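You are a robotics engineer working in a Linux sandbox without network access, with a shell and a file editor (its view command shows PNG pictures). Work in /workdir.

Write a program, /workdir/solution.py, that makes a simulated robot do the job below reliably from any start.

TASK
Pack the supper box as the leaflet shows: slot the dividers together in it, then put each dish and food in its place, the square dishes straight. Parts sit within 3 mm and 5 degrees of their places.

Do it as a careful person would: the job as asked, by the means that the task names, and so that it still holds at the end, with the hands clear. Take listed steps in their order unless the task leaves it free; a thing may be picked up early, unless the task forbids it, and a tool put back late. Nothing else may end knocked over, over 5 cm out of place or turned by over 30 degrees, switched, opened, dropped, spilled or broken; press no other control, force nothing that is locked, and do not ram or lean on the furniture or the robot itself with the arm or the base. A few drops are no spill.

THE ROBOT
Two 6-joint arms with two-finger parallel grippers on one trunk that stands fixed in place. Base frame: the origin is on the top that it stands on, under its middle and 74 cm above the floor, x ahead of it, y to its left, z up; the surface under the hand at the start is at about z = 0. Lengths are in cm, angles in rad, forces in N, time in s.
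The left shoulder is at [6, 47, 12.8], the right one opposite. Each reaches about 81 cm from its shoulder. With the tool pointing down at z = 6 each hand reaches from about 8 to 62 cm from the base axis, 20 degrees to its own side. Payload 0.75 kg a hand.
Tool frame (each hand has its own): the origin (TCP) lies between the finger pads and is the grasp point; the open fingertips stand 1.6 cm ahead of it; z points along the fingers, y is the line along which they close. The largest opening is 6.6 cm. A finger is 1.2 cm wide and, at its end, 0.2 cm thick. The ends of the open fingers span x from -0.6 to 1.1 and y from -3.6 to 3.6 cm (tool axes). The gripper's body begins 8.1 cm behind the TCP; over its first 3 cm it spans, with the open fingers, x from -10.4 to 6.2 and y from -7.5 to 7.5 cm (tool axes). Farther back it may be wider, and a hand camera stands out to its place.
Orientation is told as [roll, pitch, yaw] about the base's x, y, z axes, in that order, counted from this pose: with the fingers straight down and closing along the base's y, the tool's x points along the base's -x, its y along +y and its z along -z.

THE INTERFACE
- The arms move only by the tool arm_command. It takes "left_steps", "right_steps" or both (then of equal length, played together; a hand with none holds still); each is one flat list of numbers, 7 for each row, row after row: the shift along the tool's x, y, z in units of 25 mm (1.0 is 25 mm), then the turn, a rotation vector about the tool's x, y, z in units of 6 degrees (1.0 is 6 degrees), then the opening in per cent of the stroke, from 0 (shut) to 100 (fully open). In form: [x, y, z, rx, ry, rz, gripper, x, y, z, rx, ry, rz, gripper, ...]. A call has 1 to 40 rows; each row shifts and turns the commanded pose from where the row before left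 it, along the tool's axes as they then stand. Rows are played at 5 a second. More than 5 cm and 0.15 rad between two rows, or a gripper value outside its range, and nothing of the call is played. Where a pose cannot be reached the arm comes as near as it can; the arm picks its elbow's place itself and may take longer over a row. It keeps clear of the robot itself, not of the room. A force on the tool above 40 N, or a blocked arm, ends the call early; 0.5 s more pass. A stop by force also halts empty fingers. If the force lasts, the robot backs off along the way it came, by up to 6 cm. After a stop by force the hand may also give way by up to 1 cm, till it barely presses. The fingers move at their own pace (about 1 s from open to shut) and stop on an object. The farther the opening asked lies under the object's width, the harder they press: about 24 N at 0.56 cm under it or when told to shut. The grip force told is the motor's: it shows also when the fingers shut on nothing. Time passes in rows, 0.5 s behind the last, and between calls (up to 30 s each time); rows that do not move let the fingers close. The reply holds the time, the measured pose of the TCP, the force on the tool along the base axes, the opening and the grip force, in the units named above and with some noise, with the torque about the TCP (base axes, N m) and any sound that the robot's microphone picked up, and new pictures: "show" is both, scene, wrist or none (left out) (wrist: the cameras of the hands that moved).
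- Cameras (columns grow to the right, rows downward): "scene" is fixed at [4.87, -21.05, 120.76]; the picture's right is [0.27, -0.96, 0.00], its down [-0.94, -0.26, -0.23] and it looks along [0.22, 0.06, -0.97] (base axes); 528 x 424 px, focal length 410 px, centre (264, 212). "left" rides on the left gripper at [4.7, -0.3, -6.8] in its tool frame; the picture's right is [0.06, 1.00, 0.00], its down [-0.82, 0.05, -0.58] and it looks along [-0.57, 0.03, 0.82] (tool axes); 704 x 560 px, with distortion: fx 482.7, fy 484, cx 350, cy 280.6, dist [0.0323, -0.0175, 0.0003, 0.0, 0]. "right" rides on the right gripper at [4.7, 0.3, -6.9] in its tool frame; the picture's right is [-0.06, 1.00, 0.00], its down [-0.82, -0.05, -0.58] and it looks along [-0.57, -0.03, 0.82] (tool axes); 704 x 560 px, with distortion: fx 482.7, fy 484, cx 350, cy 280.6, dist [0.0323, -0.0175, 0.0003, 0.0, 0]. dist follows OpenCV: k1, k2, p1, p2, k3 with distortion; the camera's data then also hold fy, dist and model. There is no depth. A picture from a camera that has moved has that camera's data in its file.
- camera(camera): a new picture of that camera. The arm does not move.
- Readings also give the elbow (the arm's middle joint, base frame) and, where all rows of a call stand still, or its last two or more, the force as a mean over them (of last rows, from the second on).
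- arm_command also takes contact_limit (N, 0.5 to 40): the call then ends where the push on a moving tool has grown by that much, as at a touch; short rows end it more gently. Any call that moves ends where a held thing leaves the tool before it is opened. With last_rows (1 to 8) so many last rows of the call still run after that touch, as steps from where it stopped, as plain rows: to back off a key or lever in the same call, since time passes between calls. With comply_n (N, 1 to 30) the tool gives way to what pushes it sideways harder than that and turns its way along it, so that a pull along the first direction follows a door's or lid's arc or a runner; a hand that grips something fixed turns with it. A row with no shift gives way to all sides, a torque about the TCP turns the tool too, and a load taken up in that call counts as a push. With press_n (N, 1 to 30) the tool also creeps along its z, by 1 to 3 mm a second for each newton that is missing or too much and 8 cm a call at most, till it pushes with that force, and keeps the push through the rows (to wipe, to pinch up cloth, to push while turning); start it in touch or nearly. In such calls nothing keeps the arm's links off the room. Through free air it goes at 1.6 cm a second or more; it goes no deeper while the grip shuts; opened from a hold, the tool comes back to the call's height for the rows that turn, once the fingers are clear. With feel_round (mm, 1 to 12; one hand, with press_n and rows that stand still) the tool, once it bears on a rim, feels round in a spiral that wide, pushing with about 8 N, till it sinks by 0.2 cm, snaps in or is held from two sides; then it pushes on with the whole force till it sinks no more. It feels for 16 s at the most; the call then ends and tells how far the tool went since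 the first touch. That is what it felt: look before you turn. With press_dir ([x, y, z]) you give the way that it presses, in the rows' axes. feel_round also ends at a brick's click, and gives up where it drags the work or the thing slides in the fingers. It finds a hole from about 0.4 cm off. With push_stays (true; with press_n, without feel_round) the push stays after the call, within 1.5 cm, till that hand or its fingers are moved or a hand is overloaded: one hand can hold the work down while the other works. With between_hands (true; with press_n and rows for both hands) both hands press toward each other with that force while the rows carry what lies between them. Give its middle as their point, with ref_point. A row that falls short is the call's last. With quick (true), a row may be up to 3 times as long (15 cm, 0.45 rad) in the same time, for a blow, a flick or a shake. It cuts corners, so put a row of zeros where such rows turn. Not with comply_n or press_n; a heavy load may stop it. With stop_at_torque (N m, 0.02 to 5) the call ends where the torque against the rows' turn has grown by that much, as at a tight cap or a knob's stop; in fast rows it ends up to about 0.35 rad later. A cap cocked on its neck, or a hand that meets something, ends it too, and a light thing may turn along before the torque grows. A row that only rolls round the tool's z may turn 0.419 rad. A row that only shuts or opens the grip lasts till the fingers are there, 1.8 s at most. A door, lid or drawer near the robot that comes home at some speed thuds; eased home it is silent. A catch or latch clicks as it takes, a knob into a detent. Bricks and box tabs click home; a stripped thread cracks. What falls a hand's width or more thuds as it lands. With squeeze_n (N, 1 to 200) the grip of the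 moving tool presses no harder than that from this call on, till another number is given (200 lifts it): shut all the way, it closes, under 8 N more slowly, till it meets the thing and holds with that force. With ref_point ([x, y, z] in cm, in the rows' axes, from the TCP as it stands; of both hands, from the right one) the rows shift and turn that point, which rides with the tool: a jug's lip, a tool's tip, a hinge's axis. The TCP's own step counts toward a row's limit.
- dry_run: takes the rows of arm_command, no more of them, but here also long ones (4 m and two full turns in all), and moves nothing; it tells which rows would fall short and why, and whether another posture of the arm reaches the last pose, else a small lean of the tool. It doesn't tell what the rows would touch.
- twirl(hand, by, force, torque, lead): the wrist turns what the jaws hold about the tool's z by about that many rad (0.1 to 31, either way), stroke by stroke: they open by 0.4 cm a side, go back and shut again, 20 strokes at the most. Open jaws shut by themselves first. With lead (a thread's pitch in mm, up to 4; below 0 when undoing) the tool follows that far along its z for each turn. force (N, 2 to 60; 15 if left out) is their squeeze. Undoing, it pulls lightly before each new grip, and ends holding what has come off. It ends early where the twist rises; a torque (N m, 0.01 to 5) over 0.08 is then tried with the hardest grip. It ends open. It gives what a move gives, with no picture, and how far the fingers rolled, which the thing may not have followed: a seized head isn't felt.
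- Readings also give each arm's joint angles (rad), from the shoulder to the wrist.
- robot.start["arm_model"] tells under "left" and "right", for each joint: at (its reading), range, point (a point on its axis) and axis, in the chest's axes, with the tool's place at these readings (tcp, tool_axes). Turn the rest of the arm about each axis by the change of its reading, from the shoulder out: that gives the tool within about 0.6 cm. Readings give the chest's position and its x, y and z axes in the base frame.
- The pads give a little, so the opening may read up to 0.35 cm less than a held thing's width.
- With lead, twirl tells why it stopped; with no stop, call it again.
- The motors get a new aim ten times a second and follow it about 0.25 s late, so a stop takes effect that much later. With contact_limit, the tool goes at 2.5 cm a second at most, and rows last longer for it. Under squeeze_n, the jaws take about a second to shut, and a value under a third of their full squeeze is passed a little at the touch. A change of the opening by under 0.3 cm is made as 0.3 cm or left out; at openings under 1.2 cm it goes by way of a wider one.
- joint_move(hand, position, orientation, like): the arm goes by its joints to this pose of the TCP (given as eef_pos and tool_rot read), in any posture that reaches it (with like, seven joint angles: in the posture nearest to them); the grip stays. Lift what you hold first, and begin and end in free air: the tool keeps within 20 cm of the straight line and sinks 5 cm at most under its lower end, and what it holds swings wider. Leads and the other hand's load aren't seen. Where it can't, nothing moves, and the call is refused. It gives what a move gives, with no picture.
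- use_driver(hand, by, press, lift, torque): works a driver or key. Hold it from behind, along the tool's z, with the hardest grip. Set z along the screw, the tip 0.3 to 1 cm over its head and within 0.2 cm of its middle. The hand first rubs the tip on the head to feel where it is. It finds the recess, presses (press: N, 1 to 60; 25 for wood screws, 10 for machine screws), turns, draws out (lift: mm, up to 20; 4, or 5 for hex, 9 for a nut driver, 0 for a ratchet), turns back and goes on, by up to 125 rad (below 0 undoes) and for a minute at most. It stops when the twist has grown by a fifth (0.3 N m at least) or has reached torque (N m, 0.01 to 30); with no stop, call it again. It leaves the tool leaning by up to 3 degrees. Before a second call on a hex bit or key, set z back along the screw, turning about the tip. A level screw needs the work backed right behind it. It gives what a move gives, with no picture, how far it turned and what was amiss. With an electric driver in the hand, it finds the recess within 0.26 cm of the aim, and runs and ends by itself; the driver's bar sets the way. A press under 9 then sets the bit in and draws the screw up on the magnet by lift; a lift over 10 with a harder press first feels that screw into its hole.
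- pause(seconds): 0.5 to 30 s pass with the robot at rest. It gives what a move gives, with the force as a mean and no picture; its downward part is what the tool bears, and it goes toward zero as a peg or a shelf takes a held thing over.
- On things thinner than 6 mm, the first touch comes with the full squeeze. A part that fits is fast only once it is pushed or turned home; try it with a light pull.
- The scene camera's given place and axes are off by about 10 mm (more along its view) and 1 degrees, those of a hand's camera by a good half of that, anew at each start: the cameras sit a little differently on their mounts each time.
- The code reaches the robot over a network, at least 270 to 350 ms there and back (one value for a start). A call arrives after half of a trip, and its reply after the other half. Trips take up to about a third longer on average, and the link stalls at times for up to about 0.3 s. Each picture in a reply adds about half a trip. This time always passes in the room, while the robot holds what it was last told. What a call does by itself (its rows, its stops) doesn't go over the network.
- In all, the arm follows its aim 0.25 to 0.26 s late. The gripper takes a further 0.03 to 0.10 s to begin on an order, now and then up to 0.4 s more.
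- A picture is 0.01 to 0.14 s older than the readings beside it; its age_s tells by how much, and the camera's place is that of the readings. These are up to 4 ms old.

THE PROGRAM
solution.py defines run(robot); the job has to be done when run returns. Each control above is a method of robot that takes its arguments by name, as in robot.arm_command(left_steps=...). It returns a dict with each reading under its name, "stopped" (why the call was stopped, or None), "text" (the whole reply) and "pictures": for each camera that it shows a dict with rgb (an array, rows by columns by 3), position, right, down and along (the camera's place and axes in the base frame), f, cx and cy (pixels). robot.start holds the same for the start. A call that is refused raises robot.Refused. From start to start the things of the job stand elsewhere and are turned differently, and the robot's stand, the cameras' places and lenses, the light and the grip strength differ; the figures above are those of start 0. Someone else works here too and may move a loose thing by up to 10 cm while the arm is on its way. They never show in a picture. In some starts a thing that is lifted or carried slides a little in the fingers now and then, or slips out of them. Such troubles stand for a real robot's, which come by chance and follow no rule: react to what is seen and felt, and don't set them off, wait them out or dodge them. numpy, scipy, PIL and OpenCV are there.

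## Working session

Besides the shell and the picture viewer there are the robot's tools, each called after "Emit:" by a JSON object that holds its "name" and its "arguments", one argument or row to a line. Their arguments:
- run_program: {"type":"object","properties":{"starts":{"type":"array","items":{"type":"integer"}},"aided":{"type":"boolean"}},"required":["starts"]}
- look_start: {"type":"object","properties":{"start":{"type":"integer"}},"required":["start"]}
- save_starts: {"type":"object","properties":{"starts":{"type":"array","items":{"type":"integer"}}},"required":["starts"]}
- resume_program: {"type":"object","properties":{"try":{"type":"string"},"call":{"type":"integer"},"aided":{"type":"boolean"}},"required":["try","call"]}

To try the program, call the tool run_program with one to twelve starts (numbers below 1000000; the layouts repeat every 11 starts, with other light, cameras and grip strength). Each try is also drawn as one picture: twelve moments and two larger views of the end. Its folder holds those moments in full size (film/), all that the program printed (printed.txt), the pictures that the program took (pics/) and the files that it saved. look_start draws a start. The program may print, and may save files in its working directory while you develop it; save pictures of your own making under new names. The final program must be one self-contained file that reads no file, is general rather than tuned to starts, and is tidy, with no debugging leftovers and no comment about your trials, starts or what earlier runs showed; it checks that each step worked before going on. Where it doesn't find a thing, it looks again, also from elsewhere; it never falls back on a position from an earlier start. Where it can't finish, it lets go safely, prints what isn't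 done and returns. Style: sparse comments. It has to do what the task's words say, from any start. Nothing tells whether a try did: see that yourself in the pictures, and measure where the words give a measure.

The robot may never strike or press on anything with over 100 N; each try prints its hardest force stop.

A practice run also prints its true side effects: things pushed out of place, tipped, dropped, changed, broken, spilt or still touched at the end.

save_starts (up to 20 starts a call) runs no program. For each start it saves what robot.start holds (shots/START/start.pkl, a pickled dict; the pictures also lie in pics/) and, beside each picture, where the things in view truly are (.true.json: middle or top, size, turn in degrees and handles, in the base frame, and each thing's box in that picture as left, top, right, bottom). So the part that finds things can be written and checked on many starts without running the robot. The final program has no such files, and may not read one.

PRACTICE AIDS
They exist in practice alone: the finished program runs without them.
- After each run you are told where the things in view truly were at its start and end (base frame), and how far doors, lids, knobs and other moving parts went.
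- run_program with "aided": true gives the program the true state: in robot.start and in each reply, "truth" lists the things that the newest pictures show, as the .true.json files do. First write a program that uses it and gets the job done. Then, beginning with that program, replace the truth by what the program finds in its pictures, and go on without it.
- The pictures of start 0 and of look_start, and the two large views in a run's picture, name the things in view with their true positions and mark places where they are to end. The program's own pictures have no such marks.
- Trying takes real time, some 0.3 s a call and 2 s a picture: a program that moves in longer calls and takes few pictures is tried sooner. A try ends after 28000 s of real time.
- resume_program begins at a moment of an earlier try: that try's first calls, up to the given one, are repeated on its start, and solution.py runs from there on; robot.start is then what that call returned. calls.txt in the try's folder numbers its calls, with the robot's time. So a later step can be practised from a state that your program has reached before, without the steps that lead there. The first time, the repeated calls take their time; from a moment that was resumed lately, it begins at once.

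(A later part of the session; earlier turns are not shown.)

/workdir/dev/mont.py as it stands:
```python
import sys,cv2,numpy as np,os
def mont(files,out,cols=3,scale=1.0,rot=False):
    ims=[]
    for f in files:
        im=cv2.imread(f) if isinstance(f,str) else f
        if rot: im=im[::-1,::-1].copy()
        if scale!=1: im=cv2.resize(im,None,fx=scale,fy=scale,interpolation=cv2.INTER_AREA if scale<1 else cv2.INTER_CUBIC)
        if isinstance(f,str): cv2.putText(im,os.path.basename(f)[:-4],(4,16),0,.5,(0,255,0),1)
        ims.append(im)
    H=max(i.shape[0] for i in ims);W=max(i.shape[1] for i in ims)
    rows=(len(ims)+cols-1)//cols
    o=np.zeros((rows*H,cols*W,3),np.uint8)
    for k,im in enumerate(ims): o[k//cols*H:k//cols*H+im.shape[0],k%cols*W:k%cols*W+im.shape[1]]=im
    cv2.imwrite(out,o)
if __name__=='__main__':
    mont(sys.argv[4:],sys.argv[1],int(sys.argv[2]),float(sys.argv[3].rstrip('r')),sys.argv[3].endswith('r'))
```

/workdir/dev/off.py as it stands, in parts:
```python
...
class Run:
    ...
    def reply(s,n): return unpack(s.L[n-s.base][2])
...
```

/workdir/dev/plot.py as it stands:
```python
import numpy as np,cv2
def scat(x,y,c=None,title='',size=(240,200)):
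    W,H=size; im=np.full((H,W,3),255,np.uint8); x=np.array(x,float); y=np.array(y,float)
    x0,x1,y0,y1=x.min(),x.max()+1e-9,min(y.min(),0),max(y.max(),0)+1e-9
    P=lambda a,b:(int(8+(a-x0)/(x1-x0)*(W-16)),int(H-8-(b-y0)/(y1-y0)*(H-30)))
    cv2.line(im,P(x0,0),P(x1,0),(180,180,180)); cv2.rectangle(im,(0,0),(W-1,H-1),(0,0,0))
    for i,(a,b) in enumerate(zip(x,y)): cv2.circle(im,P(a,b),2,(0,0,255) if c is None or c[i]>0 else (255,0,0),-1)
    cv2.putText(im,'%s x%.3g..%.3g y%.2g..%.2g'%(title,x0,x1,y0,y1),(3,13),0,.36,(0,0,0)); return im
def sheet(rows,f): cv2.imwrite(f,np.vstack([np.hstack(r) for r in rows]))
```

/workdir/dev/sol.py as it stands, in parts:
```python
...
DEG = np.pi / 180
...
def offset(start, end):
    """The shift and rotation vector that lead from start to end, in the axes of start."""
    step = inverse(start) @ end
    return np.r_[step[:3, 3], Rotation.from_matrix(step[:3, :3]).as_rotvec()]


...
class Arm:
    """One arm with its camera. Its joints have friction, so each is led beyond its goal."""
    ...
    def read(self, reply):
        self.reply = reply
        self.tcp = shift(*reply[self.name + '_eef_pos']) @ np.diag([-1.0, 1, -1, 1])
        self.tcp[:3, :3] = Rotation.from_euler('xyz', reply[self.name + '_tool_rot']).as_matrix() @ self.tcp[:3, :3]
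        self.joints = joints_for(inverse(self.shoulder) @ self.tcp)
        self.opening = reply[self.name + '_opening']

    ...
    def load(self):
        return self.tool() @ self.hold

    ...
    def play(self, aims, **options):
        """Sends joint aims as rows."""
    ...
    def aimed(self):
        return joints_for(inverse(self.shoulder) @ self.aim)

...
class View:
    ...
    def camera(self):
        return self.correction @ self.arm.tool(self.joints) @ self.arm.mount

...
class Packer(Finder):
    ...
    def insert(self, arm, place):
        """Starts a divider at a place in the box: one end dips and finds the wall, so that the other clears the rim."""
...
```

View /workdir/start0/pics/000_scene.png

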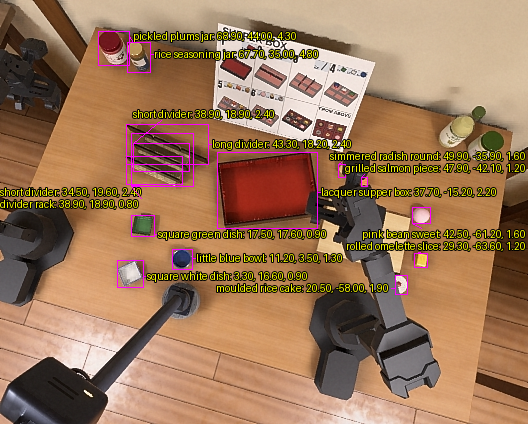

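View /workdir/runs/041_start55/ov/041_watch.jpg

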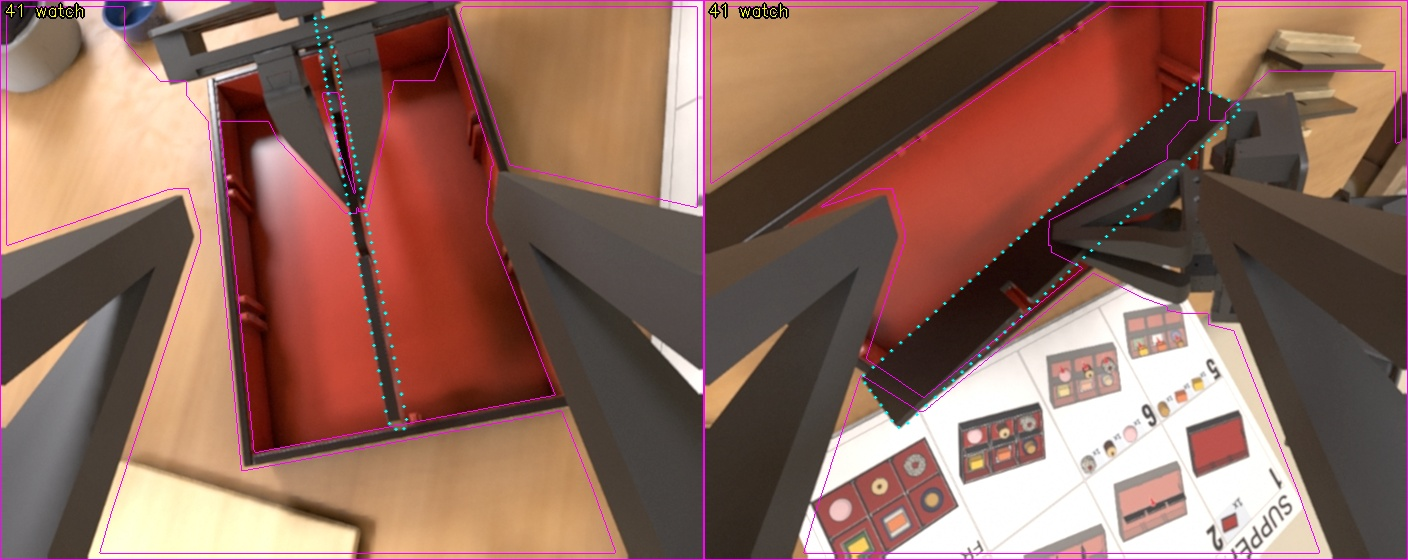

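```bash
cd /workdir; for r in runs/039_start*; do echo "== $r"; grep -E " (PRINT|ends|choose|seat|miss) " $r/log.txt | grep -E "divider|ends|seat|PRINT" | awk '{$3="";print}' | cut -c1-140 | head -14; done
```

```text
== runs/039_start55
97 t279  miss long divider [-28.55 18.33 -0.03] [ -0.24 0.09 -31.69] 0
97 t279  choose long divider 3.13 9.42 left 39.99 [ 0.45 0. -0.04] 0.60
132 t369  ends [[ 13.43 -0.11 -0.3 ] [-13.34 0.05 0.77]]
178 t472  ends [[ 13.02 -0.04 -0.6 ] [-13.67 -0.42 1.84]]
222 t583  ends [[ 13.53 -0.02 -0.07] [-13.27 -0.14 -0.28]]
281 t718  ends [[ 13.56 0.16 -0.74] [-13.22 0.26 0.36]]
349 t872  ends [[ 13.1 -0.19 -1. ] [-13.4 0. 2.94]]
373 t930  PRINT Packing the long divider: the box was not where it had been.
446 t1100  ends [[ 13.04 -0.08 -0.54] [-13.57 -0.71 2.59]]
491 t1210  ends [[ 12.89 -0.13 -0.35] [-13.26 -0.56 5.5 ]]
502 t1238  PRINT Packing the long divider: the left arm was stopped (out of reach).
589 t1462  ends [[ 13.32 0.71 0.05] [-13.47 -0.04 -0.36]]
602 t1498  PRINT Packing the long divider: a move of the left arm was refused (row 1 steps farther than a row can; nothing moved).
628 t1560  ends [[ 13.33 0.02 -0.38] [-13.46 0.15 0.02]]
== runs/039_start56
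97 t280  miss long divider [-30.34 7.96 -0.08] [ 0.14 -0.1 -20.83] 0
97 t280  choose long divider 1.28 inf left 15.08 [ 0.18 -0. -0.18] 0.60
138 t398  ends [[ 13.52 -0.01 -0.34] [-13.27 0.66 0.15]]
177 t498  ends [[ 13.55 -0.12 -0.35] [-13.24 0.45 0.11]]
227 t612  ends [[ 13.41 -0.13 -0.3 ] [-13.39 -0.25 0.27]]
262 t700  ends [[ 13.18 -0.07 -0.34] [-13.59 -0.45 0.74]]
304 t800  ends [[ 13.13 -0.09 -0.4 ] [-13.66 0.29 0.22]]
342 t890  ends [[ 13.44 -0.05 -0.16] [-13.34 0.58 0.36]]
389 t1000  ends [[ 13.36 0.27 0.14] [-13.43 0.05 0.31]]
438 t1108  PRINT Packing the long divider: the box was not where it had been.
441 t1115  PRINT Packing the long divider: the left arm has no free way.
443 t1118  PRINT Lifting the hand: the left arm was stopped (stopped in row 3 (left hand): the arm was blocked; the commanded pose is now th
443 t1118  PRINT Packing the long divider: the left arm has no free way.
445 t1123  PRINT Lifting the hand: the left arm was stopped (stopped in row 11 (left hand): the arm was blocked; the commanded pose is now t
== runs/039_start57
138 t420  miss long divider [-19.51 -30.74 0.09] [ 0.32 0.34 74.45] 0
138 t420  choose long divider 5.92 11.84 left 39.93 [-5.55 0. -0.04] 0.60
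191 t556  ends [[ 13.51 0.01 -0.31] [-13.28 0.35 0.4 ]]
203 t589  PRINT Packing the long divider: a move of the left arm was refused (row 1 steps farther than a row can; nothing moved).
230 t662  ends [[-13.38 0.07 -0.2 ] [ 13.42 -0.13 -0.29]]
243 t691  miss long divider [0.31 0.05 2.36] [ 0.14 2.4 -0.03] 0
243 t691  seat -3.20 2.64
269 t739  miss long divider [-0.15 0.05 -0.06] [ 0.15 -0.07 0.08] 1
274 t754  miss short divider [-32.1 19.71 -0.01] [ 0.39 -0.17 -15.24] 0
274 t754  choose short divider 2.96 8.54 left 30.12 [ 0.35 0. -0.11] 0.60
313 t860  ends [[ 9.1 -0.13 -0.47] [-8.7 -0.11 -0.2 ]]
324 t884  miss short divider [0.05 0.06 2.48] [0.21 3.82 0.22] 0
324 t884  seat 3.20 2.91
352 t931  miss short divider [-0.23 -0.06 0.08] [-0.03 -0.03 0.11] 1
== runs/039_start58
98 t290  miss long divider [13.91 36.82 0.07] [ 0.35 -0.11 -77.15] 0
98 t290  choose long divider 3.45 inf left 39.88 [ 0.45 -0. -0.04] 0.60
137 t386  ends [[ 13.23 -0.11 -0.68] [-13.51 -0.41 0.99]]
183 t502  ends [[ 13.42 -0.03 -0.75] [-13.37 -0.18 0.07]]
236 t627  ends [[ 12.62 0.03 -0.27] [-14.15 0.67 0.92]]
288 t746  ends [[ 12.92 -0.09 -0.48] [-13.86 0.4 0.38]]
300 t774  PRINT Packing the long divider: the left arm was stopped (stopped in row 12 (right hand): the force on the tool passed its limit a
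349 t888  ends [[ 12.66 0.03 -0.14] [-14.02 0.34 2.38]]
376 t957  ends [[ 13.23 0.3 1.21] [-13.56 0.02 0.67]]
440 t1103  PRINT Packing the long divider: the box was not where it had been.
513 t1299  PRINT Packing the long divider: the box was not where it had been.
538 t1365  ends [[-13.47 0.21 -0. ] [ 13.32 0.08 -0.57]]
552 t1397  PRINT Packing the long divider: a move of the left arm was refused (row 1 steps farther than a row can; nothing moved).
579 t1464  ends [[-13.54 -0.16 0.03] [ 13.26 0.1 -0.39]]
== runs/039_start59
98 t293  miss long divider [ 8.57 35.94 0.01] [ 0.04 -0.05 -72.7 ] 0
98 t293  choose long divider 2.37 inf left 30.02 [ 0.35 -0. -0.11] 0.60
134 t385  ends [[ 13.07 -0.01 -0.45] [-13.7 -0.16 0.75]]
171 t477  ends [[ 13.52 0.02 -0.24] [-13.27 -0.7 0.12]]
208 t571  ends [[ 13.44 -0.03 -0.38] [-13.35 -0.21 0. ]]
246 t667  ends [[ 13.35 0.02 -0.66] [-13.27 -0.13 2.41]]
329 t885  ends [[ 13.37 0.04 -0.27] [-13.42 -0.05 0.52]]
386 t1019  ends [[ 13.05 0.13 -0.29] [-13.75 -0.11 0.34]]
423 t1110  ends [[ 13.16 0.03 -0.25] [-13.62 -0.5 0.42]]
466 t1215  ends [[ 13.42 0.06 -0.27] [-13.37 -0.44 0.08]]
522 t1355  ends [[ 13.32 0.92 0.11] [-13.46 -0.05 -0.3 ]]
587 t1512  ends [[ 13.3 -0.12 -0.33] [-13.49 -0.33 0.32]]
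639 t1638  ends [[ 13.41 0.75 0.39] [-13.37 -0.04 -0.36]]
685 t1750  ends [[ 13.1 -0.48 -1.6 ] [-13.58 -0.07 0.9 ]]
== runs/039_start60
99 t294  miss long divider [-29. 10.83 -0.08] [ -0.49 -0.04 -23.51] 0
99 t294  choose long divider 2.29 3.52 left 40.14 [ 0.45 0. -0.04] 0.60
131 t377  ends [[ 13.46 -0.02 -0.37] [-13.34 0.31 -0.03]]
173 t483  ends [[ 13.32 0.02 -0.28] [-13.48 -0.07 -0.31]]
185 t511  miss long divider [-0.1 -0.04 2.23] [0.05 1.46 0.15] 0
185 t511  seat 3.20 2.40
208 t555  miss long divider [-0.19 -0.01 -0. ] [ 0.01 -0.11 0.02] 1
213 t570  miss short divider [ -7.02 -35.59 0.01] [-1. -0.71 65.88] 0
213 t570  choose short divider 6.35 4.42 right 39.96 [-0.45 0. -0.04] 0.60
248 t660  ends [[-8.83 0.11 -0.57] [ 8.96 -0.14 -0.06]]
283 t754  ends [[-8.79 0.07 -0.4 ] [ 9.01 -0.06 -0.15]]
298 t781  miss short divider [-0.04 0.03 2.86] [ 0.03 -2.6 -0.12] 0
298 t781  seat 3.20 3.16
323 t831  miss short divider [ 0.32 -0.03 0.05] [-0. -0.01 -0.31] 1
== runs/039_start61
98 t305  miss long divider [-25.42 20.26 -0.06] [-0.04 0.05 2.29] 0
98 t305  choose long divider 1.94 inf left 29.95 [ 0.35 0. -0.11] 0.60
136 t401  ends [[ 13.63 -0.22 -0.24] [-13.15 0.78 -0.11]]
161 t460  PRINT Packing the long divider: the box was not where it had been.
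194 t559  ends [[ 13.28 -0.51 1.43] [-13.45 -0.09 -0.43]]
233 t660  ends [[ 13.58 -0.18 -0.54] [-13.2 0.82 0.01]]
258 t720  PRINT Packing the long divider: the box was not where it had been.
284 t790  ends [[ 13.41 -0.09 -0.54] [-13.33 0.84 1.06]]
326 t905  ends [[ 13.25 -1.03 0.44] [-13.52 -0.03 -0.38]]
388 t1059  ends [[ 13.28 -0.57 0.08] [-13.51 -0.15 -0.3 ]]
439 t1179  ends [[ 13.37 0.05 -0.46] [-13.41 -0.04 0.54]]
483 t1280  PRINT Packing the long divider: the left arm was stopped (stopped in row 18 (left hand): the held thing left the tool; the comman
491 t1304  miss long divider [-0.91 -0. 1.93] [0.04 8.52 1.42] 0
491 t1304  choose long divider 1.97 0.32 right 6.48 [ 0.18 0. -0.18] 0.60
== runs/039_start62
98 t285  miss long divider [-40.22 12.15 0.04] [ 0.49 0.03 18.82] 0
98 t285  choose long divider 2.01 inf left 30.06 [ 0.35 0. -0.11] 0.60
131 t378  ends [[ 13.45 -0.18 -0.68] [-13.33 0.37 -0.01]]
170 t486  ends [[ 12.87 0.13 -1.25] [-13.66 -0.92 2.42]]
194 t545  PRINT Packing the long divider: the box was not where it had been.
221 t614  ends [[ 13.32 -0.07 -0.89] [-13.33 -1.03 1.74]]
246 t673  PRINT Packing the long divider: the box was not where it had been.
272 t751  ends [[ 13.49 0.05 -0.27] [-13.3 0.11 0.16]]
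338 t915  ends [[ 13.13 -0.01 -0.6 ] [-13.65 -0.08 0.53]]
386 t1035  ends [[ 13.45 -1.79 -0.64] [-13.29 -0.06 -0.28]]
425 t1147  ends [[ 13.49 0.05 -0.4 ] [-13.29 0.83 0.01]]
465 t1254  ends [[ 13.26 -0.17 -0.71] [-13.36 -1.05 2.29]]
503 t1359  ends [[ 13.22 0.11 -0.96] [-13.35 0.13 2.57]]
564 t1514  ends [[ 13.17 -0.02 -0.55] [-13.46 -1.61 2.02]]
== runs/039_start63
97 t285  miss long divider [25.43 25.46 0.01] [ 0.29 -0.32 -82.32] 0
97 t285  choose long divider 0.40 inf left 0.40 [-0. 0. -0.2] 0.60
130 t366  ends [[ 13.34 0.14 -0.3 ] [-13.46 0.11 -0.37]]
144 t392  miss long divider [0.01 0.02 2.55] [-0.16 3.21 0.09] 0
144 t392  seat -3.20 2.91
170 t442  miss long divider [ 0.24 -0.07 -0.04] [-0.22 -0.04 0.18] 1
174 t453  miss short divider [-24.73 25.68 -0.01] [0.09 0.1 7.68] 0
174 t453  choose short divider 0.72 inf left 0.14 [-0. 0. -0.2] 0.60
207 t544  ends [[-8.74 -0.04 -0.08] [ 9.06 -0.06 -0.36]]
249 t650  ends [[-8.82 -0.14 -0.19] [ 8.98 -0.07 -0.4 ]]
260 t672  miss short divider [ 0.03 -0.09 2.4 ] [-0.01 6.1 -0.03] 0
260 t672  seat -3.20 3.10
285 t723  miss short divider [-0.09 -0.05 0.05] [-0.11 0.26 0.18] 1
289 t736  miss short divider [-24.06 11.99 -0.05] [0.72 0.15 7.72] 0
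== runs/039_start64
98 t288  miss long divider [16.95 32.14 -0.06] [ 0.28 -0.07 -89.78] 0
98 t288  choose long divider 1.15 inf left 14.87 [ 0.18 -0. -0.18] 0.60
131 t383  ends [[-13.4 0.07 -0.59] [ 13.4 0.05 -0.46]]
142 t408  miss long divider [ 0.06 -0.01 2.15] [-0.11 -0.87 0.05] 0
142 t408  seat 2.72 2.24
160 t438  PRINT Packing the long divider: a move of the left arm was refused (row 1 steps farther than a row can; nothing moved).
165 t449  miss long divider [-0.33 0.01 -0.01] [ 0.07 -0.11 -0.05] 1
170 t465  miss short divider [-32. 17.13 -0.06] [0.4 0.2 0.26] 0
170 t465  choose short divider 1.21 inf left 0.45 [-0. 0. -0.2] 0.60
204 t558  ends [[-8.78 0.24 0.21] [ 9.01 0.03 -0.24]]
240 t654  ends [[-8.77 0.56 0.05] [ 9. -0.09 -0.54]]
278 t758  ends [[-8.89 -0.04 -0.12] [ 8.9 -0.41 0.48]]
345 t931  ends [[-8.75 0.39 0.02] [ 9.04 -0.05 -0.43]]
383 t1024  ends [[-8.78 0.28 0.09] [ 9.01 -0.08 -0.43]]
== runs/039_start65
98 t291  miss long divider [-6.68 32.57 0.04] [ 0.36 -0.24 -72.56] 0
98 t291  choose long divider 2.88 4.91 left 39.99 [ 0.45 -0. -0.04] 0.60
135 t386  ends [[ 13.4 -0.12 -0.64] [-13.35 -0.93 0.76]]
188 t506  ends [[ 12.46 0.01 -0.66] [-14.32 -0.71 0.11]]
225 t599  ends [[ 13.35 -0.13 -0.34] [-13.44 -0.53 0.38]]
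263 t699  ends [[ 13.49 0.46 0.21] [-13.29 -0.08 -0.72]]
299 t790  ends [[ 13.1 -0.2 -0.62] [-13.68 -0.1 0.32]]
340 t889  ends [[ 13.44 1.04 -1.35] [-13.32 0.7 0.03]]
372 t968  ends [[ 13.38 -0.09 -0.43] [-13.42 -0.21 0.07]]
408 t1055  ends [[ 13.35 0.06 -0.32] [-13.44 0.06 0.43]]
448 t1149  ends [[ 13.41 -0.08 -0.39] [-13.34 -0.44 1.16]]
506 t1286  ends [[ 13.53 -0.12 -0.44] [-13.26 -0.28 0.48]]
602 t1529  ends [[ 12.92 -0.24 -0.85] [-13.54 0.69 3.3 ]]
648 t1642  ends [[ 12.96 0.8 0.98] [-13.82 1.07 1.92]]
```

```bash
cd /workdir; sed -n 20,36p runs/041_start55/calls.txt | cut -c1-150; cat dev/rec.py; cat > solution.py <<'F'
import sys; sys.path.insert(0,'/workdir/dev'); import harness,pickle
from sol import *
np.set_printoptions(precision=2,suppress=True,linewidth=200)
def run(robot):
    now=robot.start; robot.start=pickle.load(open('/workdir/runs/041_start55/start.pkl','rb'))
    arm=Arm(robot,'left'); arm.read(now); arm.aim=arm.tcp; arm.jaws=0
    f=open('log.txt','w')
    print(arm.joints/DEG,file=f)
    for j,step in ((0,.04),(3,.1),(4,.1),(5,.1),(2,.1)):
        q0=arm.joints.copy(); a0=arm.aimed(); out=[]; oth=[]
        seq=list(range(1,9))+list(range(7,-9,-1))+list(range(-7,1))
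        for k in seq:
            arm.play([a0+np.eye(6)[j]*k*step*DEG]); out.append((arm.joints-q0)[j]/DEG); oth.append(np.abs(np.delete(arm.joints-q0,j)).max()/DEG)
        print(j,step,np.array(out),max(oth),file=f,flush=True)
F
```

```text
20 47.2 s arm_command
21 49.5 s arm_command
22 50.6 s arm_command
23 54.0 s arm_command
24 56.2 s arm_command
25 58.4 s arm_command
26 60.0 s arm_command
27 62.2 s arm_command
28 63.2 s arm_command
29 65.7 s arm_command
30 66.7 s arm_command
31 70.7 s arm_command
32 74.3 s arm_command
33 78.0 s arm_command
34 81.6 s arm_command
35 85.2 s arm_command
36 88.8 s arm_command
"""dev wrapper: records calls and replies"""
import pickle, numpy as np, cv2, time, os
def pack(r):
    r=dict(r); r['pictures']={k:{**p,'rgb':cv2.imencode('.png',p['rgb'])[1]} for k,p in (r.get('pictures') or {}).items()}; return r
def unpack(r):
    r=dict(r); r['pictures']={k:{**p,'rgb':cv2.imdecode(p['rgb'],1)} for k,p in r['pictures'].items()}; return r
class Rec:
    def __init__(s,robot,name='rec.pkl'):
        s.robot=robot; s.start=robot.start; s.Refused=robot.Refused; s.f=open(name,'wb'); s.n=0; s.truth={}; s.note(robot.start)
        pickle.dump(('start',{},pack(robot.start)),s.f)
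    def note(s,r):
        s.last=r
        for t in r.get('truth') or []: s.truth[t['name']]=t
    def __getattr__(s,name):
        if name.startswith('__'): raise AttributeError(name)
        def call(**k):
            r=getattr(s.robot,name)(**k); s.n+=1; s.note(r); pickle.dump((name,k,pack(r)),s.f); s.f.flush(); return r
        return call
def load(path):
    out=[]
    with open(path,'rb') as f:
        while True:
            try: out.append(pickle.load(f))
            except (EOFError,pickle.UnpicklingError): return out
class End(BaseException): pass
class Replay:
    class Refused(Exception): pass
    def __init__(s,path,strict=True):
        s.L=load(path); s.start=unpack(s.L[0][2]); s.n=0; s.strict=strict; s.truth={}; s.note(s.start)
    note=Rec.note
    def __getattr__(s,name):
        if name.startswith('__'): raise AttributeError(name)
        def call(**k):
            s.n+=1
            if s.n>=len(s.L): raise End('end of record')
            nm,kk,r=s.L[s.n]
            if nm!=name or set(kk)!=set(k): raise End(f'diverged at {s.n}: {name} {list(k)} vs {nm} {list(kk)}')
            if s.strict:
                for a in k:
                    if a.endswith('_steps') and (len(k[a])!=len(kk[a]) or np.abs(np.array(k[a])-kk[a]).max()>.15): raise End(f'rows differ at {s.n}')
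            r=unpack(r); s.note(r); return r
        return call
```

Emit:
{"name": "resume_program", "arguments": {
  "try": "041_start55",
  "call": 22,
  "aided": true
}}

```text
start 55: the program ran to its end; ended at 215 s after 160 calls; force stops 0; side effects: sb long is still touched; picture: runs/042_start55/film.png
truly, at the start (base frame, cm): lacquer supper box middle [37.7, -15.2, 2.2], turned -67.0 degrees; long divider middle [43.3, 18.2, 2.4], turned -99.0 degrees; short divider middle [34.5, 19.6, 2.4], turned -99.0 degrees; short divider middle [38.9, 18.9, 2.4], turned -99.0 degrees; little blue bowl middle [11.2, 3.5, 1.3], turned -157.0 degrees; square white dish middle [3.3, 16.6, 0.9], turned 41.0 degrees; square green dish middle [17.5, 17.6, 0.9], turned -172.0 degrees; simmered radish round middle [49.9, -35.9, 1.6], turned -104.0 degrees; grilled salmon piece middle [47.9, -42.1, 1.2], turned 10.0 degrees; rolled omelette slice middle [29.3, -63.6, 1.2], turned 1.0 degrees; moulded rice cake middle [20.5, -58.0, 1.9], turned 84.0 degrees; lidded soy pot middle [35.1, -45.0, 3.7], turned 158.0 degrees; pink bean sweet middle [42.5, -61.2, 1.6], turned -164.0 degrees; divider rack middle [38.9, 18.9, 0.8], turned -99.0 degrees; food board middle [32.4, -46.0, 0.6], turned -90.0 degrees; leaflet middle [65.6, -13.1, 13.3], turned -90.0 degrees
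truly, at the end (base frame, cm): lacquer supper box middle [37.7, -15.2, 2.2], turned -67.0 degrees; long divider middle [37.4, -15.3, 11.8], turned -67.0 degrees; short divider middle [34.5, 19.6, 2.4], turned -99.0 degrees; short divider middle [38.9, 18.9, 2.4], turned -99.0 degrees; little blue bowl middle [11.2, 3.5, 1.3], turned -157.0 degrees; square white dish middle [3.3, 16.6, 0.9], turned 41.0 degrees; square green dish middle [17.5, 17.6, 0.9], turned -172.0 degrees; simmered radish round middle [49.9, -35.9, 1.6], turned -104.0 degrees; grilled salmon piece middle [47.9, -42.1, 1.2], turned 10.0 degrees; moulded rice cake middle [20.5, -58.0, 1.9], turned 84.0 degrees; lidded soy pot middle [35.1, -45.0, 3.7], turned 158.0 degrees; food board middle [32.4, -46.0, 0.6], turned -90.0 degrees; leaflet middle [65.6, -13.1, 13.3], turned -90.0 degrees; divider rack middle [38.9, 18.9, 0.8], turned -99.0 degrees
```

```bash
cd /workdir; cat runs/042_start55/log.txt
```

```text
[-62.63  43.32  55.17  -5.88  33.48   8.88]
0 0.04 [-0.05 -0.04  0.1   0.07  0.08  0.07  0.11  0.12  0.12  0.13  0.12  0.12  0.11  0.11  0.11  0.05  0.04 -0.01 -0.04 -0.07 -0.18 -0.18 -0.24 -0.28 -0.26 -0.27 -0.27 -0.29 -0.25 -0.26 -0.26 -0.26] 0.9950967587411432
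3 0.1 [-0.01 -0.03 -0.02 -0.06 -0.05  0.08  0.07  0.06  0.04  0.11  0.11  0.1   0.29  0.29 -0.83 -0.64 -0.64 -0.64 -0.67 -0.67 -0.68 -0.75 -0.49 -0.49 -0.48 -0.47 -0.47 -0.47 -0.35 -0.33 -0.33 -0.4 ] 0.6115277940206939
4 0.1 [ 0.02  0.04  0.05  0.08  0.07  0.42  0.31  0.31  0.39  0.36  0.37  0.38  0.29  0.11  0.12  0.16  0.2   0.29 -0.49 -0.45 -0.35 -0.81 -0.81 -0.81 -0.79 -0.78 -0.78 -0.79 -0.79 -0.61 -0.39 -0.34] 0.8734429470975374
5 0.1 [ 0.   -0.01  0.67  0.67  0.67  0.78  0.78  0.77  0.75  0.75  0.75  0.73  0.73  0.74  1.    1.01  0.08 -0.12 -0.04  0.18  0.22 -0.03 -0.03 -0.36 -0.37 -0.61 -0.62 -0.6   0.37  0.1   0.31  0.18] 0.8131439254473966
2 0.1 [ 0.02 -0.06 -0.06  0.2   0.29  0.51  0.36  1.06  1.06  1.06  1.13  0.94  0.7   0.65  0.48 -0.01  0.05 -0.01 -0.05 -0.19 -0.19 -0.16 -0.25 -0.24 -0.33 -0.18 -0.19 -0.1  -0.09 -0.13 -0.25 -0.24] 0.4930142286778824
```

```bash
cd /workdir; cat dev/jit.py | head -30; ls runs/042_start55; sed -n 1,40p runs/042_start55/calls.txt | tail -22; cat > solution.py <<'F'
import sys; sys.path.insert(0,'/workdir/dev'); import harness,pickle
from sol import *
np.set_printoptions(precision=2,suppress=True,linewidth=200)
def run(robot):
    now=robot.start; robot.start=pickle.load(open('/workdir/runs/041_start55/start.pkl','rb'))
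    arm=Arm(robot,'left'); arm.read(now); arm.aim=arm.tcp; arm.jaws=0
    f=open('log.txt','w')
    q0=arm.joints.copy(); a0=arm.aimed()
    def log(tag): print(tag,(arm.aimed()-a0)/DEG,(arm.joints-q0)/DEG,np.array(arm.reply['left_joint angles'])[2]/DEG,(arm.tcp[:3,3]-p0),file=f,flush=True)
    p0=arm.tcp[:3,3].copy()
    for k in range(8): arm.read(robot.pause(seconds=1)); log('pause')
    for k in range(8): arm.read(robot.arm_command(left_steps=[0,0,0,0,0,0,0])); log('zero')
    for k in range(8): arm.read(robot.camera(camera='scene')) if k<2 else arm.read(robot.arm_command(right_steps=[0,0,0,0,0,0,100])); log('other')
    for k in range(1,13): arm.play([a0+np.eye(6)[0]*k*.04*DEG]); log('waist')
F
```

```text
import sys,glob; sys.path.insert(0,'/workdir/dev')
from kin import *
from plot import *
from mont import mont
ims=[]
R=pickle.load(open(sorted(glob.glob('runs/*_start8/rec.pkl'))[-1],'rb'))
for j in range(6):
    qc=np.degrees([r['qc'][j] for r in R]); q=np.degrees([r['q'][j] for r in R])
    ims.append(plot([np.array([list(dict.fromkeys(r['tag'] for r in R)).index(r['tag'])%2*.1 for r in R]),q-qc],f'j{j}',1500,180))
mont(ims,'w/a.png',1)
np.set_printoptions(precision=3,suppress=True)
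for tag in dict.fromkeys(r['tag'] for r in R):
    i=[k for k,r in enumerate(R) if r['tag']==tag]
    d=np.degrees([R[k]['q']-R[k]['qc']-(R[k-1]['q']-R[k-1]['qc']) for k in i[1:]])
    print(tag,d.std(0),'dt',round(R[i[1]]['t']-R[i[1]-1]['t'],1))
calls.txt
film
film.png
log.txt
pics
printed.txt
solution.py
19 46.2 s arm_command
20 47.2 s arm_command
21 49.5 s arm_command
22 50.6 s arm_command
23 51.8 s arm_command
24 52.8 s arm_command
25 54.0 s arm_command
26 55.0 s arm_command
27 56.0 s arm_command
28 57.1 s arm_command
29 58.1 s arm_command
30 59.1 s arm_command
31 60.1 s arm_command
32 61.2 s arm_command
33 62.2 s arm_command
34 63.2 s arm_command
35 64.2 s arm_command
36 65.2 s arm_command
37 66.2 s arm_command
38 67.2 s arm_command
39 68.2 s arm_command
40 69.2 s arm_command
```

Emit:
{"name": "resume_program", "arguments": {
  "try": "041_start55",
  "call": 22
}}

```text
start 55: the program crashed; ended at 74 s after 17 calls; force stops 0; side effects: sb long is still touched; picture: runs/043_start55/film.png
truly, at the start (base frame, cm): lacquer supper box middle [37.7, -15.2, 2.2], turned -67.0 degrees; long divider middle [43.3, 18.2, 2.4], turned -99.0 degrees; short divider middle [34.5, 19.6, 2.4], turned -99.0 degrees; short divider middle [38.9, 18.9, 2.4], turned -99.0 degrees; little blue bowl middle [11.2, 3.5, 1.3], turned -157.0 degrees; square white dish middle [3.3, 16.6, 0.9], turned 41.0 degrees; square green dish middle [17.5, 17.6, 0.9], turned -172.0 degrees; simmered radish round middle [49.9, -35.9, 1.6], turned -104.0 degrees; grilled salmon piece middle [47.9, -42.1, 1.2], turned 10.0 degrees; rolled omelette slice middle [29.3, -63.6, 1.2], turned 1.0 degrees; moulded rice cake middle [20.5, -58.0, 1.9], turned 84.0 degrees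; lidded soy pot middle [35.1, -45.0, 3.7], turned 158.0 degrees; pink bean sweet middle [42.5, -61.2, 1.6], turned -164.0 degrees; divider rack middle [38.9, 18.9, 0.8], turned -99.0 degrees; food board middle [32.4, -46.0, 0.6], turned -90.0 degrees; leaflet middle [65.6, -13.1, 13.3], turned -90.0 degrees
truly, at the end (base frame, cm): lacquer supper box middle [37.7, -15.2, 2.2], turned -67.0 degrees; long divider middle [37.3, -15.3, 11.5], turned -67.0 degrees; short divider middle [34.5, 19.6, 2.4], turned -99.0 degrees; short divider middle [38.9, 18.9, 2.4], turned -99.0 degrees; little blue bowl middle [11.2, 3.5, 1.3], turned -157.0 degrees; square white dish middle [3.3, 16.6, 0.9], turned 41.0 degrees; square green dish middle [17.5, 17.6, 0.9], turned -172.0 degrees; simmered radish round middle [49.9, -35.9, 1.6], turned -104.0 degrees; grilled salmon piece middle [47.9, -42.1, 1.2], turned 10.0 degrees; rolled omelette slice middle [29.3, -63.6, 1.2], turned 1.0 degrees; moulded rice cake middle [20.5, -58.0, 1.9], turned 84.0 degrees; lidded soy pot middle [35.1, -45.0, 3.7], turned 158.0 degrees; pink bean sweet middle [42.5, -61.2, 1.6], turned -164.0 degrees; food board middle [32.4, -46.0, 0.6], turned -90.0 degrees; leaflet middle [65.6, -13.1, 13.3], turned -90.0 degrees; divider rack middle [38.9, 18.9, 0.8], turned -99.0 degrees
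Traceback (most recent call last):
  File "solution.py", line 13, in run
    for k in range(8): arm.read(robot.camera(camera='scene')) if k<2 else arm.read(robot.arm_command(right_steps=[0,0,0,0,0,0,100])); log('other')
                       ~~~~~~~~^^^^^^^^^^^^^^^^^^^^^^^^^^^^^^
  File "/workdir/dev/sol.py", line 258, in read
    self.tcp = shift(*reply[self.name + '_eef_pos']) @ np.diag([-1.0, 1, -1, 1])
                      ~~~~~^^^^^^^^^^^^^^^^^^^^^^^^
KeyError: 'left_eef_pos'
```

```bash
cd /workdir; cat runs/043_start55/log.txt; cat runs/043_start55/printed.txt | tail -5
```

```text
pause [0. 0. 0. 0. 0. 0.] [-0.05 -0.03  0.01  0.25 -0.06 -0.24] 0.0 [ 0.   -0.01  0.04]
pause [0. 0. 0. 0. 0. 0.] [-0.06 -0.03 -0.05  0.28 -0.   -0.28] 0.0 [-0.01 -0.02  0.07]
pause [0. 0. 0. 0. 0. 0.] [-0.06 -0.04 -0.07  0.29  0.03 -0.29] 0.0 [-0.01 -0.02  0.09]
pause [0. 0. 0. 0. 0. 0.] [-0.05 -0.03 -0.12  0.28  0.07 -0.28] 0.0 [ 0.   -0.02  0.11]
pause [0. 0. 0. 0. 0. 0.] [-0.05 -0.07 -0.06  0.28  0.06 -0.28] 0.0 [-0.01 -0.01  0.12]
pause [0. 0. 0. 0. 0. 0.] [-0.05 -0.14  0.08  0.24 -0.13 -0.24] 0.0 [-0.01 -0.01  0.14]
pause [0. 0. 0. 0. 0. 0.] [-0.04 -0.13  0.04  0.23 -0.1  -0.23] 0.0 [ 0.   -0.01  0.15]
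pause [0. 0. 0. 0. 0. 0.] [-0.04 -0.14  0.02  0.23 -0.07 -0.23] 0.0 [ 0.   -0.01  0.17]
zero [0. 0. 0. 0. 0. 0.] [-0.04 -0.14  0.02  0.23 -0.07 -0.23] 0.0 [ 0.   -0.01  0.17]
zero [0. 0. 0. 0. 0. 0.] [-0.02 -0.12 -0.03  0.21 -0.05 -0.2 ] 0.0 [ 0.02 -0.01  0.17]
zero [0. 0. 0. 0. 0. 0.] [-0.02 -0.12 -0.04  0.21 -0.03 -0.21] 0.0 [ 0.02 -0.01  0.18]
zero [0. 0. 0. 0. 0. 0.] [-0.02 -0.12 -0.04  0.21 -0.03 -0.21] 0.0 [ 0.02 -0.01  0.18]
zero [0. 0. 0. 0. 0. 0.] [-0.02 -0.12 -0.05  0.22 -0.02 -0.21] 0.0 [ 0.02 -0.01  0.19]
zero [0. 0. 0. 0. 0. 0.] [-0.01 -0.12 -0.09  0.21  0.01 -0.2 ] 0.0 [ 0.03 -0.01  0.2 ]
zero [0. 0. 0. 0. 0. 0.] [-0.01 -0.12 -0.09  0.21  0.01 -0.2 ] 0.0 [ 0.03 -0.01  0.2 ]
zero [0. 0. 0. 0. 0. 0.] [-0.01 -0.12 -0.1   0.21  0.03 -0.2 ] 0.0 [ 0.03 -0.01  0.21]
                       ~~~~~~~~^^^^^^^^^^^^^^^^^^^^^^^^^^^^^^
  File "/workdir/dev/sol.py", line 258, in read
    self.tcp = shift(*reply[self.name + '_eef_pos']) @ np.diag([-1.0, 1, -1, 1])
                      ~~~~~^^^^^^^^^^^^^^^^^^^^^^^^
KeyError: 'left_eef_pos'
```

```bash
cd /workdir; cat > solution.py <<'F'
import sys; sys.path.insert(0,'/workdir/dev'); import harness,pickle
from sol import *
np.set_printoptions(precision=2,suppress=True,linewidth=200)
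def run(robot):
    now=robot.start; robot.start=pickle.load(open('/workdir/runs/041_start55/start.pkl','rb'))
    arm=Arm(robot,'left'); arm.read(now); arm.aim=arm.tcp; arm.jaws=0
    f=open('log.txt','w')
    J=lambda: np.array(arm.reply['left_joint angles'])
    q0=arm.joints.copy(); a0=arm.aimed(); j0=J(); p0=arm.tcp.copy(); A0=arm.aim.copy()
    print(j0/DEG,q0/DEG,file=f)
    def log(tag): print(tag,(arm.aimed()-a0)/DEG,(arm.joints-q0)/DEG,(J()-j0)/DEG,offset(p0,arm.tcp)/np.r_[1,1,1,DEG,DEG,DEG],file=f,flush=True)
    for k in range(3): arm.read(robot.pause(seconds=1)); log('pause')
    for k in range(1,13): arm.play([a0+np.eye(6)[0]*k*.04*DEG]); log('waist')
    a1=arm.aimed()
    for k in list(range(1,9))+list(range(7,-9,-1)): arm.play([a1+np.eye(6)[5]*k*.1*DEG]); log('roll')
F
```

```text
(no output)
```

Emit:
{"name": "resume_program", "arguments": {
  "try": "041_start55",
  "call": 22
}}

```text
start 55: the program ran to its end; ended at 93 s after 39 calls; force stops 0; side effects: sb long is still touched; picture: runs/044_start55/film.png
truly, at the start (base frame, cm): lacquer supper box middle [37.7, -15.2, 2.2], turned -67.0 degrees; long divider middle [43.3, 18.2, 2.4], turned -99.0 degrees; short divider middle [34.5, 19.6, 2.4], turned -99.0 degrees; short divider middle [38.9, 18.9, 2.4], turned -99.0 degrees; little blue bowl middle [11.2, 3.5, 1.3], turned -157.0 degrees; square white dish middle [3.3, 16.6, 0.9], turned 41.0 degrees; square green dish middle [17.5, 17.6, 0.9], turned -172.0 degrees; simmered radish round middle [49.9, -35.9, 1.6], turned -104.0 degrees; grilled salmon piece middle [47.9, -42.1, 1.2], turned 10.0 degrees; rolled omelette slice middle [29.3, -63.6, 1.2], turned 1.0 degrees; moulded rice cake middle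 [20.5, -58.0, 1.9], turned 84.0 degrees; lidded soy pot middle [35.1, -45.0, 3.7], turned 158.0 degrees; pink bean sweet middle [42.5, -61.2, 1.6], turned -164.0 degrees; divider rack middle [38.9, 18.9, 0.8], turned -99.0 degrees; food board middle [32.4, -46.0, 0.6], turned -90.0 degrees; leaflet middle [65.6, -13.1, 13.3], turned -90.0 degrees
truly, at the end (base frame, cm): lacquer supper box middle [37.7, -15.2, 2.2], turned -67.0 degrees; long divider middle [37.8, -15.1, 11.6], turned -66.0 degrees; short divider middle [34.5, 19.6, 2.4], turned -99.0 degrees; short divider middle [38.9, 18.9, 2.4], turned -99.0 degrees; little blue bowl middle [11.2, 3.5, 1.3], turned -157.0 degrees; square white dish middle [3.3, 16.6, 0.9], turned 41.0 degrees; square green dish middle [17.5, 17.6, 0.9], turned -172.0 degrees; simmered radish round middle [49.9, -35.9, 1.6], turned -104.0 degrees; grilled salmon piece middle [47.9, -42.1, 1.2], turned 10.0 degrees; rolled omelette slice middle [29.3, -63.6, 1.2], turned 1.0 degrees; moulded rice cake middle [20.5, -58.0, 1.9], turned 84.0 degrees; lidded soy pot middle [35.1, -45.0, 3.7], turned 158.0 degrees; pink bean sweet middle [42.5, -61.2, 1.6], turned -164.0 degrees; food board middle [32.4, -46.0, 0.6], turned -90.0 degrees; leaflet middle [65.6, -13.1, 13.3], turned -90.0 degrees; divider rack middle [38.9, 18.9, 0.8], turned -99.0 degrees
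```

```bash
cd /workdir; cat runs/044_start55/log.txt | tr -s ' '
```

```text
[62.62 43.32 0. 55.18 5.79 33.52 -8.88] [-62.63 43.32 55.17 -5.88 33.48 8.88]
pause [0. 0. 0. 0. 0. 0.] [-0.05 -0.03 0.01 0.25 -0.06 -0.24] [ 0. 0. 0. -0.06 0. 0. 0. ] [-0.04 -0. -0.02 -0.11 -0.06 -0. ]
pause [0. 0. 0. 0. 0. 0.] [-0.06 -0.03 -0.05 0.28 -0. -0.28] [ 0. 0. 0. -0.06 0. 0. 0. ] [-0.06 -0.02 -0.04 -0.11 -0.06 -0. ]
pause [0. 0. 0. 0. 0. 0.] [-0.06 -0.04 -0.07 0.29 0.03 -0.29] [ 0. 0. 0. -0.06 0. 0. 0. ] [-0.08 -0.02 -0.05 -0.11 -0.06 -0. ]
waist [ 0.04 -0. -0. 0. 0. -0. ] [-0.06 -0.04 -0.08 0.29 0.05 -0.29] [ 0. 0. 0. -0.06 0. 0. 0. ] [-0.08 -0.02 -0.06 -0.11 -0.06 -0. ]
waist [ 0.08 0. -0. -0. 0. 0. ] [-0.05 -0.04 -0.13 0.28 0.09 -0.28] [ 0. 0. 0. -0.06 0. 0. 0. ] [-0.1 -0.01 -0.07 -0.11 -0.06 -0. ]
waist [ 0.12 0. -0. -0. 0. 0. ] [-0.02 -0.03 -0.14 0.13 0.04 -0.13] [ 0. 0. 0. -0.06 0. 0. 0. ] [-0.12 -0. -0.06 -0.06 -0.11 -0. ]
waist [ 0.16 0. -0. 0. 0. -0. ] [ 0.06 -0.06 -0.07 0.08 -0.04 -0.23] [ 0. 0. 0. -0.17 -0.11 0.06 0.4 ] [-0.12 0.09 -0.07 -0.1 -0.17 -0.19]
waist [ 0.2 0. -0. 0. 0. -0. ] [ 0.04 -0.09 -0.01 0.26 -0.27 -0.39] [ 0. 0. 0. -0.17 -0.17 -0.11 0.4 ] [-0.17 0.11 -0.08 -0.21 -0.34 -0.2 ]
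waist [ 0.24 0. -0. -0. 0. 0. ] [ 0.05 -0.08 -0.03 0.25 -0.26 -0.38] [ 0. 0. 0. -0.17 -0.17 -0.11 0.4 ] [-0.17 0.12 -0.08 -0.21 -0.34 -0.2 ]
waist [ 0.28 -0. 0. -0. 0. -0. ] [ 0.06 -0.06 -0.07 0.39 -0.25 -0.57] [-0.11 0. 0. -0.17 -0.17 -0.11 0.4 ] [-0.18 0.16 -0.07 -0.3 -0.34 -0.27]
waist [ 0.32 -0. 0. 0. -0. -0. ] [ 0.07 -0.07 -0.06 0.37 -0.24 -0.54] [-0.11 0. 0. -0.17 -0.17 -0.11 0.4 ] [-0.18 0.17 -0.08 -0.3 -0.34 -0.27]
waist [ 0.36 -0. 0. 0. -0. -0. ] [ 0.29 -0.1 -0.07 0.08 -0.18 -0.16] [-0.23 0. 0. -0.17 -0.11 -0.11 0.17] [-0.18 0.38 -0.12 -0.3 -0.34 -0.27]
waist [ 0.4 -0. 0. -0. -0. 0. ] [ 0.3 -0.09 -0.1 0.07 -0.16 -0.15] [-0.23 0. 0. -0.17 -0.11 -0.11 0.17] [-0.19 0.39 -0.12 -0.3 -0.34 -0.27]
waist [ 0.44 0. -0. -0. -0. 0. ] [ 0.3 -0.1 -0.11 0.08 -0.14 -0.15] [-0.34 0. 0. -0.17 -0.11 -0.11 0.17] [-0.2 0.39 -0.13 -0.3 -0.34 -0.27]
waist [ 0.48 0. -0. 0. -0. -0. ] [ 0.26 -0.09 -0.08 0.69 -0.23 -0.76] [-0.34 0. 0. -0.17 -0.46 -0.11 0.57] [-0.18 0.46 -0.11 -0.61 -0.34 -0.35]
roll [ 0.48 0. -0. 0. -0. 0.1 ] [ 0.27 -0.1 -0.13 1.08 -0.09 -1.01] [-0.34 0. 0. -0.17 -0.86 -0.11 0.86] [-0.17 0.54 -0.13 -0.82 -0.22 -0.27]
roll [ 0.48 0. -0. 0. -0. 0.2 ] [ 0.27 -0.1 -0.13 1.08 -0.09 -1.01] [-0.34 0. 0. -0.17 -0.86 -0.11 0.86] [-0.17 0.54 -0.13 -0.82 -0.22 -0.27]
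roll [ 0.48 0. -0. 0. -0. 0.3 ] [ 0.27 -0.1 -0.13 1.08 -0.09 -1.01] [-0.34 0. 0. -0.17 -0.86 -0.11 0.86] [-0.17 0.54 -0.13 -0.82 -0.22 -0.27]
roll [ 0.48 0. -0. 0. -0. 0.4 ] [ 0.27 -0.1 -0.14 1.08 -0.08 -1.01] [-0.34 0. 0. -0.17 -0.86 0. 0.86] [-0.18 0.54 -0.14 -0.82 -0.22 -0.27]
roll [ 0.48 0. -0. 0. -0. 0.5 ] [ 0.28 -0.11 -0.17 0.69 0.14 -0.06] [-0.34 0. 0. -0.29 -0.57 0.17 0. ] [-0.14 0.48 -0.15 -0.59 -0.07 0.34]
roll [ 0.48 0. -0. 0. -0. 0.6 ] [ 0.31 -0.07 -0.27 0.57 0.22 0.06] [-0.34 0. 0. -0.29 -0.57 0.17 0. ] [-0.16 0.48 -0.16 -0.53 -0.07 0.34]
roll [ 0.48 0. -0. 0. -0. 0.7 ] [ 0.32 -0.13 -0.15 0.51 0.04 0.11] [-0.34 0. 0. -0.29 -0.57 0.17 0. ] [-0.18 0.49 -0.17 -0.53 -0.18 0.34]
roll [ 0.48 0. -0. 0. -0. 0.8 ] [ 0.3 -0.11 -0.25 0.54 0.12 0.07] [-0.34 0. 0. -0.4 -0.57 0.17 0. ] [-0.21 0.48 -0.17 -0.53 -0.18 0.34]
roll [ 0.48 0. -0. 0. -0. 0.7 ] [ 0.31 -0.07 -0.33 0.55 0.17 0.07] [-0.34 0. 0. -0.4 -0.57 0.17 0. ] [-0.23 0.48 -0.17 -0.53 -0.18 0.34]
roll [ 0.48 0. -0. 0. -0. 0.6 ] [ 0.31 -0.08 -0.34 0.55 0.18 0.06] [-0.34 0. 0. -0.4 -0.4 0.17 -0.11] [-0.23 0.48 -0.18 -0.53 -0.18 0.34]
roll [ 0.48 0. -0. 0. -0. 0.5 ] [ 0.32 -0.07 -0.38 0.54 0.21 0.08] [-0.34 0. 0. -0.4 -0.4 0.17 -0.11] [-0.24 0.49 -0.18 -0.53 -0.18 0.34]
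roll [ 0.48 0. -0. 0. -0. 0.4 ] [ 0.37 -0.01 -0.47 0.57 -0.04 -0.12] [-0.34 0. 0. -0.4 -0.57 -0.11 0.29] [-0.35 0.58 -0.17 -0.63 -0.46 0.14]
roll [ 0.48 0. -0. 0. -0. 0.3 ] [ 0.34 -0.03 -0.42 0.81 -0.09 -0.33] [-0.34 0. 0. -0.4 -0.69 -0.23 0.29] [-0.34 0.59 -0.17 -0.75 -0.46 0.14]
roll [ 0.48 0. -0. 0. -0. 0.2 ] [ 0.35 -0.05 -0.36 0.8 -0.13 -0.32] [-0.34 0. 0. -0.29 -0.69 -0.23 0.29] [-0.32 0.59 -0.17 -0.75 -0.46 0.14]
roll [ 0.48 0. -0. 0. -0. 0.1 ] [ 0.35 -0.04 -0.33 0.8 -0.16 -0.31] [-0.34 0. 0. -0.29 -0.69 -0.23 0.29] [-0.31 0.59 -0.15 -0.75 -0.46 0.14]
roll [ 0.48 0. -0. 0. -0. -0. ] [ 0.36 -0.09 -0.22 0.36 -0.3 -0.2 ] [-0.34 0. 0. -0.29 -0.29 -0.23 0.17] [-0.32 0.53 -0.16 -0.53 -0.57 -0.13]
roll [ 0.48 0. -0. 0. -0. -0.1 ] [ 0.36 -0.12 -0.1 0.3 -0.38 -0.23] [-0.34 -0.11 0. -0.29 -0.29 -0.23 0.17] [-0.29 0.51 -0.15 -0.5 -0.57 -0.2 ]
roll [ 0.48 0. -0. 0. -0. -0.2 ] [ 0.38 -0.09 -0.2 0.15 -0.19 -0.01] [-0.34 -0.11 0. -0.29 -0.17 -0.23 0.06] [-0.27 0.51 -0.15 -0.42 -0.46 -0.12]
roll [ 0.48 0. -0. 0. -0. -0.3 ] [ 0.38 -0.07 -0.22 0.21 -0.18 -0.44] [-0.34 -0.11 0. -0.17 -0.17 -0.23 0.46] [-0.26 0.52 -0.14 -0.44 -0.45 -0.5 ]
roll [ 0.48 0. -0. 0. -0. -0.4 ] [ 0.38 -0.09 -0.16 0.2 -0.22 -0.43] [-0.34 -0.11 0. -0.17 -0.17 -0.23 0.46] [-0.25 0.52 -0.14 -0.44 -0.45 -0.5 ]
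roll [ 0.48 0. -0. 0. -0. -0.5 ] [ 0.38 -0.09 -0.15 0.19 -0.24 -0.42] [-0.34 -0.11 0. -0.17 -0.17 -0.23 0.46] [-0.24 0.52 -0.14 -0.44 -0.45 -0.5 ]
roll [ 0.48 0. -0. 0. -0. -0.6 ] [ 0.39 -0.11 -0.09 0.18 -0.27 -0.41] [-0.34 -0.11 0. -0.17 -0.17 -0.23 0.46] [-0.23 0.52 -0.14 -0.44 -0.45 -0.5 ]
roll [ 0.48 0. -0. 0. -0. -0.7 ] [ 0.36 -0.11 -0.09 0.38 -0.28 -0.82] [-0.34 -0.11 0. -0.17 -0.17 -0.23 0.69] [-0.23 0.52 -0.14 -0.53 -0.44 -0.73]
roll [ 0.48 0. -0. 0. -0. -0.8 ] [ 0.38 -0.1 -0.1 0.25 -0.26 -1.31] [-0.34 -0.11 0. -0.17 -0.17 -0.23 1.26] [-0.23 0.52 -0.14 -0.47 -0.44 -1.33]
```

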